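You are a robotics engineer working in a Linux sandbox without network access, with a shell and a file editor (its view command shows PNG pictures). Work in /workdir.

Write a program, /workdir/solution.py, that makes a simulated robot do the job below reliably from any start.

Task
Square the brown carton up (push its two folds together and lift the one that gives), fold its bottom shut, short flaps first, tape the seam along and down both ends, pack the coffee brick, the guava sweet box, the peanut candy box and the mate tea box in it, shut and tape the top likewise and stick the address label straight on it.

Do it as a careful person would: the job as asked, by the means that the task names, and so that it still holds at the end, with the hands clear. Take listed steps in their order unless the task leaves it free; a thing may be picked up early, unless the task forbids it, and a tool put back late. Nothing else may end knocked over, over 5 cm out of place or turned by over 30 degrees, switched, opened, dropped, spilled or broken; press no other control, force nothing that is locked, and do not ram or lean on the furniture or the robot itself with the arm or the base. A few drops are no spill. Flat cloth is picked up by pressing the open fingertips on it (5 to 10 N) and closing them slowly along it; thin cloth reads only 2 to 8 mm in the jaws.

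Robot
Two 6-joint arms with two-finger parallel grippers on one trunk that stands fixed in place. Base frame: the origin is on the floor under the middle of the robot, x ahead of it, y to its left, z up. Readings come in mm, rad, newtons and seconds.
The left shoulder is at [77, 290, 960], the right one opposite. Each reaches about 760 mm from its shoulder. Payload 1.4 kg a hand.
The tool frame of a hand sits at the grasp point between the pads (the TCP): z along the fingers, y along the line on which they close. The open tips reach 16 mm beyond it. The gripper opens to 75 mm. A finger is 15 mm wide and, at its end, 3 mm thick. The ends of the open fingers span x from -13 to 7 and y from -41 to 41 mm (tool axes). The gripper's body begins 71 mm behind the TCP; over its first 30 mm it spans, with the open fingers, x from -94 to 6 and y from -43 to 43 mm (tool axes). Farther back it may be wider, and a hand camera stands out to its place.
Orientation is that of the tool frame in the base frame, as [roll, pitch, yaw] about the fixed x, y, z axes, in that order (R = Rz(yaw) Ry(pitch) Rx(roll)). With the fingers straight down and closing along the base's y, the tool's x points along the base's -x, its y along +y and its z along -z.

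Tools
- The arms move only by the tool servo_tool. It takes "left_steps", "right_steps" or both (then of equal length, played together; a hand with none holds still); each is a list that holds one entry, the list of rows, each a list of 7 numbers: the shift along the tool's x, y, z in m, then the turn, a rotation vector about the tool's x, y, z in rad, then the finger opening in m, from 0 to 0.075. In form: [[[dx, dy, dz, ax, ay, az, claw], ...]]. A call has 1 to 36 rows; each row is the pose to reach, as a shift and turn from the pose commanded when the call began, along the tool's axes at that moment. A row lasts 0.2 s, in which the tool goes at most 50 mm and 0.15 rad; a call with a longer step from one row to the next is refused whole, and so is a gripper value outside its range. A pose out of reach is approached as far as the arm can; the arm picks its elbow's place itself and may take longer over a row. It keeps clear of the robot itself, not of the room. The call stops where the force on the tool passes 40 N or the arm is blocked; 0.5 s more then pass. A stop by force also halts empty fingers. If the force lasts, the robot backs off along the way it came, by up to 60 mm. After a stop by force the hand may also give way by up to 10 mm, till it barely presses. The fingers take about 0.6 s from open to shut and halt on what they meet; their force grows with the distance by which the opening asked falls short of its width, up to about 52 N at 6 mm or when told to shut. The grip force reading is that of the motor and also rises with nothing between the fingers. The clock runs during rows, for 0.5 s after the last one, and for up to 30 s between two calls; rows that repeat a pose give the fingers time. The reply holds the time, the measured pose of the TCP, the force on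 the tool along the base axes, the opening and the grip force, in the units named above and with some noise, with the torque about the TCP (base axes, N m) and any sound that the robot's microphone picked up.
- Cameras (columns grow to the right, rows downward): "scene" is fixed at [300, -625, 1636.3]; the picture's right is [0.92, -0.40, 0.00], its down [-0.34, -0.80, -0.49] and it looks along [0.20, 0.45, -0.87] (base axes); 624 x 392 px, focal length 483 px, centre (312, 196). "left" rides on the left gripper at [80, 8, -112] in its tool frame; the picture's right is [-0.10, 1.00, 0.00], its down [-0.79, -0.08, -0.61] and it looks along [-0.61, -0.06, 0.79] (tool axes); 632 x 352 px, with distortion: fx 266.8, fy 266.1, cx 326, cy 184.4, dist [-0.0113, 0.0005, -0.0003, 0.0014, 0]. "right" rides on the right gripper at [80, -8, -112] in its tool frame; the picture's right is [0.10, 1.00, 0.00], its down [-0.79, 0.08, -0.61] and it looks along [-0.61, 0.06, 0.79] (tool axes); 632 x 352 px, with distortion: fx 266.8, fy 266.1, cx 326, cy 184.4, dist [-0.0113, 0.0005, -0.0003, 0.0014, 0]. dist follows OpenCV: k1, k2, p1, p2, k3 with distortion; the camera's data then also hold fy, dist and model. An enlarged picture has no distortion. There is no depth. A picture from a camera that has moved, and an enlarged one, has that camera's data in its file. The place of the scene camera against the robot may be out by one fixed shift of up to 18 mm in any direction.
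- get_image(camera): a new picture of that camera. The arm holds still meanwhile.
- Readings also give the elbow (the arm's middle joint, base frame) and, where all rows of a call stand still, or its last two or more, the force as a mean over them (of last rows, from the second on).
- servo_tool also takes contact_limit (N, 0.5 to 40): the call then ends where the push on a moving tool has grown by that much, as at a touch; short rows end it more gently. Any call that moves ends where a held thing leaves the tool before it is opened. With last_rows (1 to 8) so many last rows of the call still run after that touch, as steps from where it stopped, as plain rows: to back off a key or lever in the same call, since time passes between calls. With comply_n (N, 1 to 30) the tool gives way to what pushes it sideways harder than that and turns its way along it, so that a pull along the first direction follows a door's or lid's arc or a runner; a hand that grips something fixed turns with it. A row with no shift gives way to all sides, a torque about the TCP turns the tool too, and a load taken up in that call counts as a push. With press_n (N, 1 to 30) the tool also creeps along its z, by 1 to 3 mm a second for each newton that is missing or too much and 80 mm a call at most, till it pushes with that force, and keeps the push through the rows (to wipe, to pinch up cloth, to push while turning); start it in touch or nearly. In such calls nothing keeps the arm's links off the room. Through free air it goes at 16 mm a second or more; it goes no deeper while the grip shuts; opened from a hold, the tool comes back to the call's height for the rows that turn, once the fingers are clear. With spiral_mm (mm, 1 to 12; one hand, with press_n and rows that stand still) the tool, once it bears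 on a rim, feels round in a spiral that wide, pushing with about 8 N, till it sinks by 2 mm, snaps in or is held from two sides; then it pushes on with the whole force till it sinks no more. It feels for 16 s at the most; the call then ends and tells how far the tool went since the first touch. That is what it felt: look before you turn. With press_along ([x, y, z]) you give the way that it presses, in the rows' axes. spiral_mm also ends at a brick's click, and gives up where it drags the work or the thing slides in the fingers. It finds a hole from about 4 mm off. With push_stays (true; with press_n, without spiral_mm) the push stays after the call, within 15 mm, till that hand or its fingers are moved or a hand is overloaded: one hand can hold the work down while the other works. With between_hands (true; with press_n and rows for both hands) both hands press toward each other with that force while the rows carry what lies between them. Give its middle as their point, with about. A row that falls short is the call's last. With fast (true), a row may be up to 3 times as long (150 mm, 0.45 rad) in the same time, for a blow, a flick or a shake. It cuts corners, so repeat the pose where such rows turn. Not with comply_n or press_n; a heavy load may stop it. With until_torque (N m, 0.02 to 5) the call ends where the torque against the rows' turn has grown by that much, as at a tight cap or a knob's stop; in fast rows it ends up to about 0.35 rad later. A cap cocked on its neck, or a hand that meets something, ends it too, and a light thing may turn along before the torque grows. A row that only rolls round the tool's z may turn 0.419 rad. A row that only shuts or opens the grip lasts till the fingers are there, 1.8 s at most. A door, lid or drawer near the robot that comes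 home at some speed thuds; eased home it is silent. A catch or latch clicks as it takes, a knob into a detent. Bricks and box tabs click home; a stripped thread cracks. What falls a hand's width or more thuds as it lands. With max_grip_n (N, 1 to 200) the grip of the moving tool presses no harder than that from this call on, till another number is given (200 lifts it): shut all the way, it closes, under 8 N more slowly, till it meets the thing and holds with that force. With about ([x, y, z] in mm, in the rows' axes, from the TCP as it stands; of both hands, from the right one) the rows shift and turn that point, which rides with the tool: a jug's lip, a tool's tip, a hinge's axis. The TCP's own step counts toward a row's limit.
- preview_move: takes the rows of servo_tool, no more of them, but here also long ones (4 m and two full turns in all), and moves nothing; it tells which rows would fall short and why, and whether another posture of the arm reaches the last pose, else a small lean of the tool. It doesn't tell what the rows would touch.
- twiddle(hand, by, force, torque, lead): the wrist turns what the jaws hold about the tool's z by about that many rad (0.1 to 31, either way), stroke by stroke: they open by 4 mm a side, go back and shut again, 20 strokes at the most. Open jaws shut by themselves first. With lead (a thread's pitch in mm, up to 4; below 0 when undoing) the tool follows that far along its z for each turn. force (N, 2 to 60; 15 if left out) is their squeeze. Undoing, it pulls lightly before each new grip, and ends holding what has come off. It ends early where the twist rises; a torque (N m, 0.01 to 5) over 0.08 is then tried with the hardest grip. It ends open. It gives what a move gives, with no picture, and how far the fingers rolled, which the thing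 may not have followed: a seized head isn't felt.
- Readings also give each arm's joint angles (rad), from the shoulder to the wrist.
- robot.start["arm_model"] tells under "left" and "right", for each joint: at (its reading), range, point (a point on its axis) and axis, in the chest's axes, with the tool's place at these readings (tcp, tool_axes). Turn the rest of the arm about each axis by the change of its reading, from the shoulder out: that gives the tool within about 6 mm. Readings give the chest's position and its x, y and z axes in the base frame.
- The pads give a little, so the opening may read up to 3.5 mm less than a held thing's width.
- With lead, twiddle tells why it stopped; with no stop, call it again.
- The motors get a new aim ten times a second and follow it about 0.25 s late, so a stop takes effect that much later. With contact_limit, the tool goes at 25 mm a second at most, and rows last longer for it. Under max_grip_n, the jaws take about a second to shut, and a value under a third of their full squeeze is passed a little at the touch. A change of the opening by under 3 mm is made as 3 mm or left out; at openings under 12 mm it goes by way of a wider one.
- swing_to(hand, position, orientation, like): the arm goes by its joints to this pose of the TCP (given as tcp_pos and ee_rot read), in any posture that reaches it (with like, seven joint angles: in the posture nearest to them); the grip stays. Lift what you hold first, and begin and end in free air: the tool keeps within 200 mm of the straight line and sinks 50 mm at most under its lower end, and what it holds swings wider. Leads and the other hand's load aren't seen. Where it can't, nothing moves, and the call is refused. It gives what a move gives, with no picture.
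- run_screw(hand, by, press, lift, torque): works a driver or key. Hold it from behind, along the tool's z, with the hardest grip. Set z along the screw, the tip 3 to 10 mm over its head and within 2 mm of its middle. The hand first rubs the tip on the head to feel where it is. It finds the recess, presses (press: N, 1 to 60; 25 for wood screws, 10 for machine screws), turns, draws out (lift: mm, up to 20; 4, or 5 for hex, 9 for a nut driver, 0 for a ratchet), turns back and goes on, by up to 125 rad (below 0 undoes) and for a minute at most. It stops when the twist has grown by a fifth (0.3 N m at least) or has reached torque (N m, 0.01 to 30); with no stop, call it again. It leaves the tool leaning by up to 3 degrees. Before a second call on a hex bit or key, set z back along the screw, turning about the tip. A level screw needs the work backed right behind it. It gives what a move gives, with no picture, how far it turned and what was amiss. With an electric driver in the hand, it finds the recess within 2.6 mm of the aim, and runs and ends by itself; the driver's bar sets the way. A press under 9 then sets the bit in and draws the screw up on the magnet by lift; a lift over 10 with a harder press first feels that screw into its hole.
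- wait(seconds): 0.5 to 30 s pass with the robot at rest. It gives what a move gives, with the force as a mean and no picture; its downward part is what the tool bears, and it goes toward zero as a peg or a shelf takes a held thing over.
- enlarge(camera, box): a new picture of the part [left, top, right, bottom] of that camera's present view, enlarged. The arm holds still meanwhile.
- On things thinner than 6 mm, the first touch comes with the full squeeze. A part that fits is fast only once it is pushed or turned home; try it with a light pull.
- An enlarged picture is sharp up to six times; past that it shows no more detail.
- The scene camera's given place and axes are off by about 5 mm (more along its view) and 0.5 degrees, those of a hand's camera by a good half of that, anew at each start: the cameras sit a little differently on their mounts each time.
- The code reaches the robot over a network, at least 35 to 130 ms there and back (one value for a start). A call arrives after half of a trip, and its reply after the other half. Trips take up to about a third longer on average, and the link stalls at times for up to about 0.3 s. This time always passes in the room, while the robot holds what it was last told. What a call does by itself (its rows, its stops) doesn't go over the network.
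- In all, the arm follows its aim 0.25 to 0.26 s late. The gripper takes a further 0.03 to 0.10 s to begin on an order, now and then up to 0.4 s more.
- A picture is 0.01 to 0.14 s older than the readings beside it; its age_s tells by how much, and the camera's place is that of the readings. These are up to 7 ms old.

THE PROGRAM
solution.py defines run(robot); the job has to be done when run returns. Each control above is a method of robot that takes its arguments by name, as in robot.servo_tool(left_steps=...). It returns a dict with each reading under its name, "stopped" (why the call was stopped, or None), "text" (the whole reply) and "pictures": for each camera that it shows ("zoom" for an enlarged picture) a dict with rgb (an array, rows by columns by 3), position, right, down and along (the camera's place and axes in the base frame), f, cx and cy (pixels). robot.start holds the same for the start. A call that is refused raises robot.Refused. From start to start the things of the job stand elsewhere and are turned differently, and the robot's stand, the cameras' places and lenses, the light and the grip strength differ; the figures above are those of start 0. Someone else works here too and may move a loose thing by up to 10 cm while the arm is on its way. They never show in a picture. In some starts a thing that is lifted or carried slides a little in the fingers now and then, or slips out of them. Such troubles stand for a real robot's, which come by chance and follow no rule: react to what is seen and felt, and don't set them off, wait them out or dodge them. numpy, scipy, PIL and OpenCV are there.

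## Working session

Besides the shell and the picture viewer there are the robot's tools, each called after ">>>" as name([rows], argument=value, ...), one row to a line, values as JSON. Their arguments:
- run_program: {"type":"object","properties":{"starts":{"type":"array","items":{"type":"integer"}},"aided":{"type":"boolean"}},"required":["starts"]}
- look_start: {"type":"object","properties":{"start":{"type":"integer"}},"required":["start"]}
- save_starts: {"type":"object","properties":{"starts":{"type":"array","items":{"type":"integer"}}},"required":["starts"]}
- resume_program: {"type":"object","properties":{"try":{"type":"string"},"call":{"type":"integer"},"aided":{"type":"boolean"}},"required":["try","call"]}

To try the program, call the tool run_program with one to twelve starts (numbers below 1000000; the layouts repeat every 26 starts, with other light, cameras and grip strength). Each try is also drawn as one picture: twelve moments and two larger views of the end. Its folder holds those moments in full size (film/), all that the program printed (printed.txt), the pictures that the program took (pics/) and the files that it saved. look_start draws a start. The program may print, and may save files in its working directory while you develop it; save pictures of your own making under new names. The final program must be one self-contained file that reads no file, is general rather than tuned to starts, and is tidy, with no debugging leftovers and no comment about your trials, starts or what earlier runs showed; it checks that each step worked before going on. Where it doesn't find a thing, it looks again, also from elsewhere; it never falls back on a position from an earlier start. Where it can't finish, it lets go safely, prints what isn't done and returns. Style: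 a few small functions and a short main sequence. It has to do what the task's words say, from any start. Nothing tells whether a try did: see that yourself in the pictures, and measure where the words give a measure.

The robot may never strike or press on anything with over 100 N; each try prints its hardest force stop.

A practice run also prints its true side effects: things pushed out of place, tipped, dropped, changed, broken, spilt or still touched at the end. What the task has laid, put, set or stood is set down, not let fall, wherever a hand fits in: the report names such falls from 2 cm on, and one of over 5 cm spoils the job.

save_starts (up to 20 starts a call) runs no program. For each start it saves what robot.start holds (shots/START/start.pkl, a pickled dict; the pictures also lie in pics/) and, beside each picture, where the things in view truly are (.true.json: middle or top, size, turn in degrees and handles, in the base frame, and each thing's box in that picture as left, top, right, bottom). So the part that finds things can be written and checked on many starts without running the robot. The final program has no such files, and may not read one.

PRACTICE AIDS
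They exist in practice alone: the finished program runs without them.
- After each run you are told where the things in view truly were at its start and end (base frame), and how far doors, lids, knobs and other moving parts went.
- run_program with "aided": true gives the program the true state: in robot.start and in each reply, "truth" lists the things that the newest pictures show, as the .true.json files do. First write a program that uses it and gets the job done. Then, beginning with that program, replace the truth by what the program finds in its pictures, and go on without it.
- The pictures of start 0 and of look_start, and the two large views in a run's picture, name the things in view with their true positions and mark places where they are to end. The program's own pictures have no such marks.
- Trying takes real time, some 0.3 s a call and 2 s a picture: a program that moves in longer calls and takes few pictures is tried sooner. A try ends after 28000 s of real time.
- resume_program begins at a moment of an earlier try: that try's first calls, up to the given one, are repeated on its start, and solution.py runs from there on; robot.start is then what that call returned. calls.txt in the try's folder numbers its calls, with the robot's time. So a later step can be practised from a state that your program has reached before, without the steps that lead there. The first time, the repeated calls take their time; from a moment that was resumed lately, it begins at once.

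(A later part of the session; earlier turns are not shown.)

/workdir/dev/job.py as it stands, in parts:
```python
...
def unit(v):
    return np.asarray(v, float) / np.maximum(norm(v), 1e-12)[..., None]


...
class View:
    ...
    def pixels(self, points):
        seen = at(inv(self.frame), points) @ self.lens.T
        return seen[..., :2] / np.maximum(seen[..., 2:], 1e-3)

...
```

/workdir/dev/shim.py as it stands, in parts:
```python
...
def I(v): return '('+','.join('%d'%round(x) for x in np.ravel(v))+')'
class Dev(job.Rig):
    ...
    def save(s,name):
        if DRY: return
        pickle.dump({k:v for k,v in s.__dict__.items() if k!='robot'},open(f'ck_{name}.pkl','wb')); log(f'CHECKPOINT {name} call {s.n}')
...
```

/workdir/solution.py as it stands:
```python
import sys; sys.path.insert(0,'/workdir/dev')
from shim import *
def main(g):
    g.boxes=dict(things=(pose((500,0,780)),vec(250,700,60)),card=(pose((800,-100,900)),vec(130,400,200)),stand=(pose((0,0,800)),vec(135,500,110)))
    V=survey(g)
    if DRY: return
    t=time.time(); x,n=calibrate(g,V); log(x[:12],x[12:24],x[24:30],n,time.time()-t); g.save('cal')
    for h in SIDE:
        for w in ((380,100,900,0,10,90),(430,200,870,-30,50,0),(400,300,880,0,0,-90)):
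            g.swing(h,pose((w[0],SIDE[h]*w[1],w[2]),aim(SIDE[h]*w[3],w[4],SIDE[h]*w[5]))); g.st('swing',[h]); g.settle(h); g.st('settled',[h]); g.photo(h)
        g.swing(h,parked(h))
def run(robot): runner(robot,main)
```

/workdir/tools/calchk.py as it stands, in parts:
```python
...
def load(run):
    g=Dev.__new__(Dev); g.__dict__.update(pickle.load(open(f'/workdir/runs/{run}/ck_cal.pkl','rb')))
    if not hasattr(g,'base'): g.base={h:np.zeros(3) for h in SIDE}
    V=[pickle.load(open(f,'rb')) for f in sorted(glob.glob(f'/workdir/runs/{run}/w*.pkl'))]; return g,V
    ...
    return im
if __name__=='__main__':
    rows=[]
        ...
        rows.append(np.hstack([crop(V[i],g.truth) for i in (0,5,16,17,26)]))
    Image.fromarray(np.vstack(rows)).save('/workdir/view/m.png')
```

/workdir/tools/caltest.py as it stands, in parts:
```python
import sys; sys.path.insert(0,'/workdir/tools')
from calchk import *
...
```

```bash
cd /workdir && cat dev/turn.py dev/pack.py; for r in 071 072 073 074 075; do echo "#### $r"; tail -n +2 runs/${r}_start17/solution.py; done
```

```text
from tape import *
def poke(h,F,phi,beta,roll):
    s=SIDE[h]; return F@tip_at(-s*X*103.5,rot(X,phi)@rot(Y,s*beta)@axes(s*X,-Z)@rot(Z,roll))
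def both(F,f=0,gap=0,back=0,w=(45,45,180)):
    x=F[:3,0]; W=dict(left=(30,30,-90),right=w)
    return {h:loaded(h,pose(-SIDE[h]*x*gap)@poke(h,F,*W[h])@pose(-Z*back),SIDE[h]*x*f) for h in SIDE}
def many(L): return {h:[d[h] for d in L] for h in SIDE}
def fr(x,y,z,yaw): return pose((x,y,z),rot(Z,yaw))
def zs(g,tag):
    g.call('get_image',camera='scene'); t=g.truth; c=t['brown carton']
    log(tag,'l/r',[(I(t[k]['centre']) if t[k]['n']==g.n else None) for k in ('left wall','right wall')],'C',I(c['centre']),c['yaw'],c['tilt'],'tips',[I(at(g.read(h),(0,0,16))) for h in SIDE],'F',[I(g.force(h)) for h in SIDE])
def tip_over(g,c,yaw,f=10):
    C=fr(*c,868,yaw); F0=C@pose((0,-50,0)); w0,w1=vec(60,68,205),vec(45,45,180)
    g.mem['panels']={'box':(C@pose((0,0,-37)),vec(103.5,78.5,90))}
    for h in SIDE: g.swing(h,both(F0,0,25,20,w0)[h],jaw=0)
    g.move(**both(F0,0,20,0,w0)); g.mem['panels']={}; g.move(**both(F0,f,w=w0),speed=30); zs(g,'squeeze')
    F1=fr(385,-200,868,-88)
    g.move(**many([both(blend(F0,F1,s),f,w=w0+s*(w1-w0)) for s in (.25,.5,.75,1)]),speed=80,spin=30); zs(g,'yaw')
    for x,z in ((390,900),(400,925),(410,945),(450,915),(470,895)):
        g.move(**both(fr(x,-200,z,-88),f),speed=50); zs(g,z)
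    g.pic('s',about=(430,-200,850),half=200)
    F=fr(485,-200,866,-88); g.move(**both(F,f),speed=40); zs(g,'down'); g.move(**both(F,0,25),speed=40); zs(g,'free'); g.move(**both(F,0,30,50))
def quarter(g,c,yaw,f=13,beta=10,phi=55,jaw=60):
    P=vec(0,-15,0); z0=868; w0,w1=vec(60,68,205),vec(45,45,180)
    C=fr(*c,z0,yaw); F0=C@pose(P)
    def B(F,a=0,f=0,gap=0,back=0,w=w1):
        x=F[:3,0]; return dict(left=loaded('left',pose(-x*gap)@poke('left',F,phi-a,beta,0)@pose(-Z*back),x*f),right=loaded('right',pose(x*gap)@poke('right',F,*w)@pose(-Z*back),-x*f))
    g.mem['panels']={'box':(C@pose((0,0,-37)),vec(103.5,78.5,90))}
    for h in SIDE: g.swing(h,B(F0,0,0,22,10,w0)[h],jaw=jaw if h=='left' else 0)
    g.move(**B(F0,0,0,20,0,w0)); g.mem['panels']={}; g.move(**B(F0,0,f,w=w0),speed=30); zs(g,'squeeze')
    F1=fr(420,-220,z0,-85)
    g.move(**many([B(blend(F0,F1,s),0,f,w=w0+s*(w1-w0)) for s in (.25,.5,.75,1)]),speed=80,spin=30); zs(g,'yaw')
    def F(a,up): r=np.radians(a); return fr(420+a*0.65,-220,TABLE+(z0-TABLE)*np.cos(r)+(78.5-P[1])*np.sin(r)+up,-85)
    for A in ((0,),(10,20,30),(40,50,60),(70,80,90)):
        g.move(**many([B(F(a,18),a,f) for a in A]),speed=70,spin=30); zs(g,A[-1])
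    g.pic('s',about=(430,-200,850),half=200)
    assert g.truth['brown carton']['tilt']>150 or __import__('h').DRY
    g.move(**B(F(90,-2),90,f),speed=40); zs(g,'down'); g.move(**B(F(90,0),90,0,25),speed=40); zs(g,'free'); g.move(**B(F(90,60),90,0,30))
from turn import *
import h as H
GOODS=['guava sweet box','peanut candy box','coffee brick','mate tea box']
def shut_tube(x,y,yaw,a,up=0):
    r=np.radians(a); return pose((x,y,TABLE+up+54.5*np.sin(r)+78.5*np.cos(r)),rot(Z,yaw)@rot(X,-a))
def grasp(x0,dl,d=14): return pose((x0,-126.5+d,76.75),(lambda z:np.column_stack([np.cross(Z,z),Z,z]))(vec(np.sin(np.radians(dl)),np.cos(np.radians(dl)),0)))
def upright(g,plan=None):
    if H.DRY: K=plan if plan is not None else g.mem['K']
    else:
        g.call('get_image',camera='scene'); c=g.truth['brown carton']; p=vec(*c['centre'])+rot(Z,c['yaw'])@vec(3,-76.75,0); K=shut_tube(p[0],p[1],c['yaw'],90)
        sw=dict(l='l',r='r',f='b',b='f')
        g.mem['ang']={sw[k[0]]+'B':t['now'] for k,t in g.truth.items() if 'top flap' in k}
    g.mem['K']=K; g.mem['ang'].update(lT=90,rT=90,fT=90,bT=90); flaps(g); return K
def hand(c,tau,lean=0):
    return rot(c,lean)@aim(heading(-c),-tau,0)
def out_of(h,p): return unit((vec(*p)-vec(60,300*SIDE[h],0))*[1,1,0])
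def grasps(h,p,a):
    """turns for gripping a box with long axis a: (cost, R)"""
    o=out_of(h,p); L=[]
    for c in (a,-a):
        for tau in ((12,5,0,-8) if h=='right' else (0,-10,-20)):
            for lean in (0,6,12):
                R=hand(c,tau,lean*np.sign(np.cross(c,-Z)@o))
                if min(margin(h,tip_at(p+Z*d,R)) for d in (0,50))>6: L.append((lean+abs(tau-(12 if h=='right' else 0))*.5,R))
    return min(L,key=lambda x:x[0])[1] if L else None
def above(h,T,d):
    p=at(T,(0,0,16))+Z*d; return tip_at(p,leant(h,p,T[:3,:3],room=6))
def item(g,name):
    t=g.truth[name]; return vec(*t['centre'])+Z*(t['size'][2]/2-16),rot(Z,t['yaw'])@X,t['size']
def lift(g,h,name):
    p,a,size=item(g,name); R=grasps(h,p,a)
    if R is None: return None
    T=tip_at(p,R); g.mem['skip']=[name,'pantry tray']; log('>>',h,name,'tilt',I(np.degrees(R[:2,2])))
    g.swing(h,above(h,T,150),jaw=68); g.go(h,[above(h,T,90),pose(Z*40)@T]); g.go(h,T,speed=60); g.grip(h,0,max_grip_n=12); g.st(name,[h]); g.go(h,pose(Z*50)@T,speed=100); return T
#### 071
from turn import *
def main(g):
    g.mem['panels']={}; g.mem['skip']=[]
    g.call('get_image',camera='scene'); S=seam(g); yaw=g.truth['brown carton']['yaw']
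    g.swing('left',tip_at((310,-60,930),aim(-45,60))); g.swing('right',tip_at((430,-430,960),aim(30,20)))
    quarter(g,S[:2,3],yaw)
    g.pic('s',about=S[:3,3],half=200); g.save('q1')
def run(robot): runner(robot,main,'t7')
#### 072
from pack import *
def main(g):
    g.mem['panels']={}; c=g.truth['brown carton']; x0,y0=c['centre'][:2]
    K=shut_tube(x0,y0,c['yaw'],0); G=grasp(-40,60); G0=pose(G[:3,3],rot(X,-12)@G[:3,:3])
    g.mem['panels']=panels(K,lT=90,rT=90,fT=90,bT=90); g.swing('right',tip_at((330,-480,980),DOWN))
    g.go('left',pose(Z*80+Y*70-X*60)@g.cmd['left'])
    g.swing('left',K@pose((-110,-70,60))@G0); g.go('left',K@pose((-20,-55,25))@G0,jaw=30); g.go('left',K@pose((0,-40,5))@G0,jaw=30); g.go('left',K@pose((0,0,2))@G0,speed=60)
    g.grip('left',0); g.st('shut',['left']); g.angles(look=True); g.mem['panels']=None
    for a in (0,20,40,60,75,90):
        s=a/90; g.go('left',shut_tube(x0+s*(420-x0),y0+s*(-205-y0),c['yaw']+s*(-80-c['yaw']),a,22 if a<90 else 12)@G,speed=100,spin=30); g.st(a,['left']); g.angles(look=True)
    K=shut_tube(420,-205,-80,90); g.go('left',pose(-Z*2)@K@G,speed=40); g.grip('left',25); g.go('left',above('left',g.cmd['left'],50),speed=60); g.angles('free',look=True)
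    g.swing('left',tip_at((280,330,960),aim(0,10))); g.save('up1')
    g.mem['ang']={}; K=upright(g,K); u=K[:3,0]; v=np.cross(Z,u); log(I(K[:3,3]),heading(u)); spot=None
    for name,(sx,sy) in zip(['guava sweet box','mate tea box','coffee brick','peanut candy box'],((1,1),(1,-1),(-1,1),(-1,-1))):
        p,a,size=item(g,name); spot=spot or (p,a); hgt=size[2]
        if grasps('right',p,a) is None:
            T=lift(g,'left',name); q=vec(*spot[0][:2],p[2]); T2=tip_at(q,rot(Z,(heading(spot[1])-heading(a)+90)%180-90)@T[:3,:3]); g.go('left',pose(Z*50)@T2); g.go('left',pose(Z*2)@T2,speed=50); g.grip('left',66); g.go('left',pose(Z*60)@T2)
            g.swing('left',tip_at((280,330,960),aim(0,10))); g.call('get_image',camera='scene')
            if H.DRY: g.truth[name]['centre'][:2]=q[:2]
        T=lift(g,'right',name)
        R=rot(u,sy*6)@hand(u*sx,18,0)
        P=tip_at(vec(*K[:2,3],747+2+hgt-16)+u*sx*46+v*sy*34,R); A=above('right',pose(-u*sx*25-v*sy*20)@P,200); B=pose(Z*80-u*sx*10-v*sy*8)@P
        g.go('right',above('right',pose(-out_of('right',p)*70)@T,205)); g.swing('right',A); g.go('right',B,speed=100); g.angles(look=True); g.go('right',P,speed=50); g.st('placed',['right']); g.pic('r','right')
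        def rel(): t=g.truth[name]; log(I(at(inv(pose(K[:3,3],rot(Z,heading(u)))),t['centre'])),t['yaw'],t.get('tilt'),t['n']==g.n)
        rel(); g.grip('right',size[1]+9); g.go('right',[B,A],speed=100); K=upright(g); g.angles(); g.call('get_image',camera='right'); rel()
    g.swing('right',tip_at((330,-480,980),DOWN)); g.pic('s',about=K[:3,3],half=170); g.save('packed')
def run(robot): runner(robot,main,'q1')
#### 073
from pack import *
def main(g):
    g.mem['skip']=GOODS; g.mem['quiet']=0
    K=upright(g); S=dict(left='l',right='r'); y=heading(K[:3,0]); log(I(K[:3,3]),y)
    def W(h,a): return (y+np.interp(a,(20,90),(10,6)) if h=='left' else y+np.interp(a,(20,80),(165,178)),np.interp(a,(20,90,140),(45,40,34)),0)
    def Q(h,a,off=7): return P(K,S[h],a,W(h,a),np.interp(a,(60,100),(52,46)),0,off)
    for h in ('right','left'): g.swing(h,up(h,Q(h,0,30),55),jaw=0)
    g.move(**{h:Q(h,0,24) for h in SIDE}); flaps(g,skip=['lB','rB'])
    for A in ((0,10,20),(30,40,50,60),(70,80,90,100),(110,120),(130,)):
        g.move(**{h:[Q(h,a) for a in A] for h in SIDE},speed=60); g.st(A[-1]); g.angles(look=True)
    g.move(**{h:[Q(h,a) for a in (120,105,90,70)]+[up(h,Q(h,70),75)] for h in SIDE},speed=80); g.angles('free',look=True); g.save('g3')
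    K=upright(g); flaps(g,lB=65,rB=65); y=heading(K[:3,0])
    palm=tip_at(at(K,(-44,-49,-18)),aim(y+180,45,180),(-5,0,16))
    g.swing('left',pose(Z*30)@side(K,'b',0,55),jaw=36); g.go('left',side(K,'b',0,45)); g.go('left',side(K,'b',0),speed=60); g.grip('left',0)
    g.swing('right',pose(Z*95)@palm); flaps(g,skip=['lB','rB','bB']); g.go('right',palm,speed=60); g.angles('palm',look=True)
    g.go('left',[side(K,'b',a) for a in range(0,41,10)],spin=30); g.angles(40,look=True)
    g.go('right',pose(Z*100)@palm,speed=80); g.go('right',up('right',pose(K[:3,0]*140+Z*60)@palm,0))
    g.go('left',[side(K,'b',a) for a in (50,65,80,86)],spin=30); g.st(95,['left']); g.angles(look=True)
    g.go('left',[side(K,'b',a) for a in (80,65,50,42)],spin=35); g.grip('left',25); g.go('left',side(K,'b',42,45)); g.angles('free',look=True)
    K=upright(g); flaps(g,bB=40,lB=87,rB=87)
    g.swing('left',side(K,'f',0,45),jaw=36); g.go('left',side(K,'f',0),speed=60); g.grip('left',0); flaps(g,skip=['fB'])
    g.go('left',[side(K,'f',a) for a in range(5,96,15)],spin=30); g.st(95,['left']); g.angles(look=True)
    g.go('left',[side(K,'f',a) for a in (80,65,50,42)],spin=35); g.mem['panels']={}
    K2=shut_tube(450,-210,-48,90)
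    g.go('left',[side(blend(K,K2,s),'f',42) for s in (.25,.5,.75,1)],speed=60,spin=25); g.angles('turned',look=True)
    g.grip('left',25); g.go('left',side(K2,'f',42,45)); g.angles('free',look=True)
    K=upright(g,K2); flaps(g,fB=40); y=heading(K[:3,0])
    R=aim(y,55,0); p=at(K,(-30,-54,0)); flaps(g,skip=['fB','bB'])
    g.swing('left',tip_at(p+Z*80,R),jaw=75); g.go('left',tip_at(p+Z*40,R),speed=40); g.angles(look=True)
    g.go('left',tip_at(p+Z*15,R),speed=30,jaw=55); g.go('left',loaded('left',tip_at(p+Z*2,R),-Z*14),speed=30); g.st('held',['left']); g.angles(look=True)
    g.pic('s',about=K[:3,3]+Z*50,half=170); g.save('g4')
def run(robot): runner(robot,main,'packed')
#### 074
from pack import *
import tape
def seam2(g):
    c=g.truth['brown carton']; R=rot(Z,c['yaw']); p=vec(*c['centre'])+R@vec(0,-76.75,0)
    return pose((p[0],p[1],p[2]+55),rot(Z,c['yaw']+180))
tape.seam=seam2
def main(g):
    g.mem['panels']={}; K=upright(g); flaps(g,fB=90,bB=90,lB=90,rB=90,skip=['fB','bB','lB','rB']); S=g.mem['S']=seam2(g); g.mem['off']=np.zeros(3); top=S[:3,3]; d=S[:3,0]; k=np.cross(Z,d)
    N=pose((-50,-17,-2),aim(0,0)); V=pose((-50,-17,-2),aim(180,-15)); G2=gun_truth(g); g.mem['skip']=GOODS+['red tape gun']
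    g.swing('right',pose(Z*130)@G2@V,jaw=60); g.go('right',pose(Z*60)@G2@V); g.go('right',G2@V,speed=60); g.grip('right',0,max_grip_n=200); hold_gun(g,G2); g.mem['skip']+=GOODS
    g.go('right',carry(g,pose(Z*160)@G2),speed=100)
    g.swing('right',carry(g,gun_pose(top-d*165+Z*20,heading(d),8)))
    s=Stroke(g); T=s.T; s.air(-145,-55,8)
    for F in (2,4): g.go('right',T(-116,-55,8,d*F),speed=30); s.tell(f'F{F}')
    g.go('right',[T(-116,z,8,d*4) for z in (-45,-20,5)],speed=30); s.tell('up')
    g.go('right',T(-120,25,0),speed=50); s.air(-95,25,-5)
    g.go('right',[T(-95,12.5,-5,-Z*F) for F in (0,8)],speed=30); s.tell('F8')
    g.go('right',T(-35,12.5,-5,-Z*8),speed=30); s.tell('half')
    B=tip_at(top+d*10-k*56+Z*2,aim(-90,65,-90))
    g.go('left',pose(Z*25+d*20)@g.read('left'),speed=80); g.go('left',pose(Z*25)@B,jaw=0); g.go('left',loaded('left',B,-Z*15),speed=40); s.tell('side'); g.angles()
    g.go('right',[T(x,12.5,gam,-Z*7) for x,gam in ((0,-12),(35,-20),(65,-30),(90,-40))],speed=40,spin=25); s.tell('top')
    g.go('right',T(90,30,-45),speed=50); s.skew=7; g.go('right',T(125,35,-57),speed=60); s.air(120,0,-57)
    for F in (3,6): g.go('right',T(105,-3,-57,-d*F),speed=30); s.tell(f'F{F}')
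    for z in (-27,-51): g.go('right',T(105,z,-57,-d*6),speed=30); s.tell(z)
    s.skew=0
    g.go('right',T(135,-55,-55),speed=40); g.go('right',T(140,45,-45),speed=60); s.tell('away')
    g.go('left',pose(Z*40+Y*40)@B); g.go('right',[T(80,70,-20),T(-100,60,0)]); g.go('left',pose(Z*60+Y*200)@B,jaw=75)
    g.swing('right',carry(g,pose(Z*160)@G2)); g.go('right',carry(g,pose(Z*20)@G2)); g.go('right',G2@V,speed=30); g.grip('right',60); free_gun(g); g.go('right',pose(Z*70)@G2@V)
    g.pic('s',about=top,half=170); g.save('g5')
def run(robot): runner(robot,main,'g4')
#### 075
from pack import *
def seam2(g):
    c=g.truth['brown carton']; R=rot(Z,c['yaw']); p=vec(*c['centre'])+R@vec(0,-76.75,0)
    return pose((p[0],p[1],p[2]+55),rot(Z,c['yaw']))
def main(g):
    g.mem['quiet']=0; g.mem['skip']=GOODS+['address label']; S=seam2(g); K=upright(g); flaps(g,fB=90,bB=90,lB=90,rB=90)
    def lab(tag): g.call('get_image',camera='scene'); t=g.truth['address label']; log(tag,t['centre'],I(at(inv(S),t['centre'])),t['size'],t['yaw'],t['tilt'],t['n']==g.n); g.st(tag)
    t=g.truth['address label']; L=pose(t['centre'],rot(Z,t['yaw']+90))
    T=L@tip_at((-50+17,0,0),aim(0,68,-90))
    g.swing('right',tip_at((380,-480,960),DOWN),jaw=30); g.swing('left',T@pose((0,0,-45)),jaw=36); g.pic('l','left'); g.go('left',T,speed=50); g.pic('s',about=L[:3,3],half=100); g.grip('left',0,max_grip_n=200); lab('pinched'); g.save('l0')
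    for k in (10,30,60): g.go('left',pose(-L[:3,0]*k+Z*k*.5)@T,speed=40); lab(k)
    g.pic('s',about=L[:3,3],half=100)
    D=S@tip_at((-33,-34,5),aim(0,66,-90))
    g.swing('left',pose(Z*70)@D); lab('over'); g.pic('s',about=S[:3,3],half=130); g.save('l1'); g.mem['panels']={}
    g.go('left',pose(Z*25)@D,speed=40); lab('25'); g.go('left',D,speed=40); lab('down'); g.pic('s',about=S[:3,3],half=130)
    def Pr(x): return S@tip_at((x,-34,0),aim(10,-12,0))
    g.swing('right',pose(Z*60)@Pr(32)); g.go('right',pose(Z*10)@Pr(32)); g.go('right',loaded('right',Pr(32),-Z*7),speed=30); lab('pressed')
    g.grip('left',16); lab('open'); g.go('left',pose(-S[:3,0]*30+Z*5)@D,speed=30); lab('back'); g.go('left',pose(-S[:3,0]*70+Z*60)@D); g.pic('s',about=S[:3,3],half=130)
    for x in (10,-15,-38):
        g.go('right',[pose(Z*18)@g.read('right'),pose(Z*15)@Pr(x)],speed=60); g.go('right',loaded('right',Pr(x),-Z*7),speed=30); lab(x)
    g.go('right',pose(Z*60)@Pr(x)); g.swing('right',tip_at((380,-480,960),DOWN)); lab('end'); g.pic('s',about=S[:3,3],half=130); g.save('l2')
def run(robot): runner(robot,main,'g5')
```

```bash
cd /workdir && cat > /tmp/t.py <<'E'
import json,numpy as np,sys,pickle
sys.path.insert(0,'/workdir/dev')
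from shim import *
d=pickle.load(open('/workdir/runs/077_start12/ck_cal.pkl','rb'))
for k,t in d['truth'].items():
    if 'flap' in k and 'left bottom' not in k: continue
    print({a:b for a,b in t.items() if a not in('box','n')})
for n in range(26):
    T={}
    for c in ('scene','left','right'):
        for t in json.load(open(f'/workdir/shots/{n}/pics/000_{c}.true.json'))['things']: T[t['name']]=t
    f=lambda k:(I([*T[k]['centre'][:2],T[k]['yaw']]) if k in T else '-')
    print(n,f('brown carton'),f('pantry tray'),f('address label'),f('red tape gun'),'|',*[f(k) for k in ('coffee brick','guava sweet box','peanut candy box','mate tea box')])
E
python3 /tmp/t.py | cut -c1-260
```

```text
{'name': 'brown carton', 'centre': [474.0, -240.0, 742.0], 'size': [200.0, 101.0, 4.0], 'yaw': -76.0, 'tilt': 0, 'foot_top_z': [740.0, 743.0]}
{'name': 'coffee brick', 'centre': [414.0, 108.0, 764.0], 'size': [75.0, 48.0, 40.0], 'yaw': -88.0, 'tilt': 0, 'foot_top_z': [744.0, 784.0]}
{'name': 'brown carton inside', 'top': [430.0, -251.0, 818.0], 'size': [188.0, 138.0], 'yaw': -76.0}
{'name': 'guava sweet box', 'centre': [414.0, 8.0, 761.0], 'size': [75.0, 50.0, 34.0], 'yaw': -93.0, 'tilt': 0, 'foot_top_z': [744.0, 778.0]}
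{'name': 'peanut candy box', 'centre': [500.0, 108.0, 763.0], 'size': [72.0, 46.0, 38.0], 'yaw': -91.0, 'tilt': 0, 'foot_top_z': [744.0, 782.0]}
{'name': 'mate tea box', 'centre': [500.0, 8.0, 764.0], 'size': [70.0, 50.0, 40.0], 'yaw': -87.0, 'tilt': 0, 'foot_top_z': [744.0, 784.0]}
{'name': 'address label', 'centre': [608.0, 33.0, 815.0], 'size': [70.0, 100.0, 0.0], 'yaw': -85.0, 'tilt': 0, 'foot_top_z': [814.0, 816.0]}
{'name': 'brown carton left bottom flap', 'centre': [385.0, -237.0, 748.0], 'handles': [[362.0, -267.0, 749.0]], 'moves': 'turns', 'axis': [0.25, -0.97, 0.03], 'pivot': [422.0, -227.0, 748.0], 'now': 0.0, 'shut_open': [90.0, 0.0]}
{'name': 'brown carton left wall', 'centre': [467.0, -216.0, 748.0], 'moves': 'turns', 'axis': [-0.97, -0.25, 0.0], 'pivot': [486.0, -289.0, 749.0], 'now': 2.0, 'shut_open': [90.0, 0.0]}
{'name': 'brown carton back wall', 'centre': [510.0, -386.0, 751.0], 'moves': 'turns', 'axis': [-0.97, -0.25, 0.0], 'pivot': [535.0, -482.0, 749.0], 'now': 178.0, 'shut_open': [90.0, 0.0]}
{'name': 'pantry tray', 'centre': [457.0, 58.0, 746.0], 'size': [200.0, 170.0, 12.0], 'yaw': -90.0, 'tilt': 0, 'foot_top_z': [740.0, 752.0]}
{'name': 'red tape gun', 'centre': [513.0, -586.0, 769.0], 'size': [307.0, 125.0, 58.0], 'yaw': 2.0, 'tilt': 0, 'foot_top_z': [740.0, 798.0], 'handles': [[420.0, -606.0, 769.0]]}
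{'name': 'label feeder', 'centre': [641.0, 36.0, 777.0], 'size': [120.0, 118.0, 75.0], 'yaw': -85.0, 'tilt': 0, 'foot_top_z': [740.0, 815.0]}
0 (520,-203,-100) (434,110,91) (611,29,-99) - | (478,60,93) (476,160,88) (392,59,90) (390,159,94)
1 (426,-95,-87) (415,160,-90) (570,156,-80) - | (372,210,-88) (372,110,-93) (458,210,-91) (458,110,-87)
2 (431,-190,-90) (412,108,-96) (576,83,-113) - | (374,162,-94) (363,63,-99) (460,153,-97) (449,53,-93)
3 (510,-150,-90) (451,147,-81) (622,100,-90) - | (400,189,-79) (417,90,-84) (485,203,-82) (502,105,-78)
4 (481,-140,-95) (433,138,-90) (576,141,-85) - | (390,188,-88) (390,88,-93) (476,188,-91) (476,88,-87)
5 - - (522,0,-90) - | (322,60,-88) (322,-40,-93) (408,60,-91) (408,-40,-87)
6 (410,-250,-90) (355,58,97) (522,0,-90) - | (404,14,99) (391,113,94) (319,3,96) (306,102,100)
7 - (369,60,-177) (527,51,-86) - | (417,106,-175) (317,100,180) (422,20,-178) (322,14,-174)
8 (368,-245,-102) - (526,-43,-83) (451,-576,-6) | (416,25,174) (317,38,169) (405,-60,171) (305,-47,175)
9 (460,-200,-90) (420,37,87) (572,50,-90) - | (460,-15,89) (466,85,84) (375,-11,86) (380,89,90)
10 (394,-170,-98) - (526,20,-90) - | (339,158,-101) (316,60,-106) (422,139,-104) (400,41,-100)
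11 (398,-199,-88) - (522,50,-90) - | (399,-22,83) (416,77,78) (314,-8,80) (331,91,84)
12 (474,-240,-76) (457,58,-90) (608,33,-85) - | (414,108,-88) (414,8,-93) (500,108,-91) (500,8,-87)
13 (453,-134,-65) (398,109,-97) (571,94,-80) - | (361,164,-95) (349,64,-100) (446,154,-98) (434,54,-94)
14 (510,-250,-90) (465,10,-90) (622,0,-90) - | (422,60,-88) (422,-40,-93) (508,60,-91) (508,-40,-87)
15 (434,-167,-65) (406,109,-97) (560,72,-83) - | (369,164,-95) (357,65,-100) (454,153,-98) (442,54,-94)
16 (454,-233,-110) - (562,61,-84) - | (383,108,-88) (383,8,-93) (469,109,-91) (469,9,-87)
17 (487,-77,-91) (418,162,-87) (576,105,-91) - | (372,210,-85) (378,110,-90) (458,214,-88) (464,115,-84)
18 (411,-346,20) - (572,0,-90) - | (377,-12,9) (476,0,4) (366,74,6) (466,86,10)
19 (415,-149,-76) (407,100,89) (574,87,-86) - | (449,49,91) (451,149,86) (363,51,88) (365,151,92)
20 (459,-157,-88) (397,64,10) (574,86,-79) - | (355,13,12) (454,30,7) (341,98,9) (439,115,13)
21 (464,-249,-74) (413,107,-92) (574,8,-73) - | (372,159,-90) (368,59,-95) (458,155,-93) (454,55,-89)
22 (535,-241,-89) (454,0,10) (615,-17,-93) - | (412,-51,12) (511,-34,7) (397,34,9) (496,51,13)
23 (523,-213,-80) (451,21,-87) (625,72,-100) - | (405,68,-85) (411,-32,-90) (491,73,-88) (497,-27,-84)
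24 (494,-153,-81) (479,114,-89) (624,117,-93) - | (435,163,-87) (437,63,-92) (521,164,-90) (523,64,-86)
25 (443,-193,-105) (411,61,-85) (568,34,-109) - | (364,108,-83) (373,8,-88) (450,115,-86) (458,15,-82)
```

```bash
cd /workdir && cat > tools/ortho.py <<'E'
import sys; sys.path.insert(0,'/workdir/tools')
from calchk import *
def ortho(V,z=740,x=(150,1000),y=(-1000,500),res=2.5):
    xs=np.arange(x[1],x[0],-res); ys=np.arange(y[1],y[0],-res); P=np.stack([*np.meshgrid(xs,ys,indexing='ij'),np.full((len(xs),len(ys)),z)],-1); L=[]
    for v in V:
        u=v.pixels(P).astype(np.float32); im=cv2.remap(v.rgb,u,None,cv2.INTER_LINEAR).astype(np.float32); ok=cv2.remap(v.free,u,None,cv2.INTER_NEAREST)>0
        ok&=unit(v.frame[:3,3]-P)[...,2]>.4; im[~ok]=np.nan; L.append(im)
    return np.nan_to_num(np.nanmedian(L,0)).astype(np.uint8)
if __name__=='__main__':
    import warnings; warnings.simplefilter('ignore'); R=[]
    for run in sys.argv[1:]:
        g,V=load(run); Fr=pickle.load(open(f'/workdir/cal/C{run}.pkl','rb'))[2]
        for v,f in zip(V,Fr): v.frame=f
        im=ortho(V[:33]).copy()
        for x in range(200,1000,100): cv2.putText(im,str(x),(0,int((1000-x)/2.5)+4),0,.35,(0,255,255))
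        for y in range(-900,500,100): cv2.putText(im,'|%d'%y,(int((500-y)/2.5)-1,335),0,.33,(0,255,255))
        R.append(im)
    Image.fromarray(np.vstack([np.hstack(R[i:i+2]) for i in range(0,len(R),2)])).save('/workdir/view/m.png')
E
python3 tools/ortho.py 077_start12 077_start17 077_start7 077_start22
```

```text
(no output)
```

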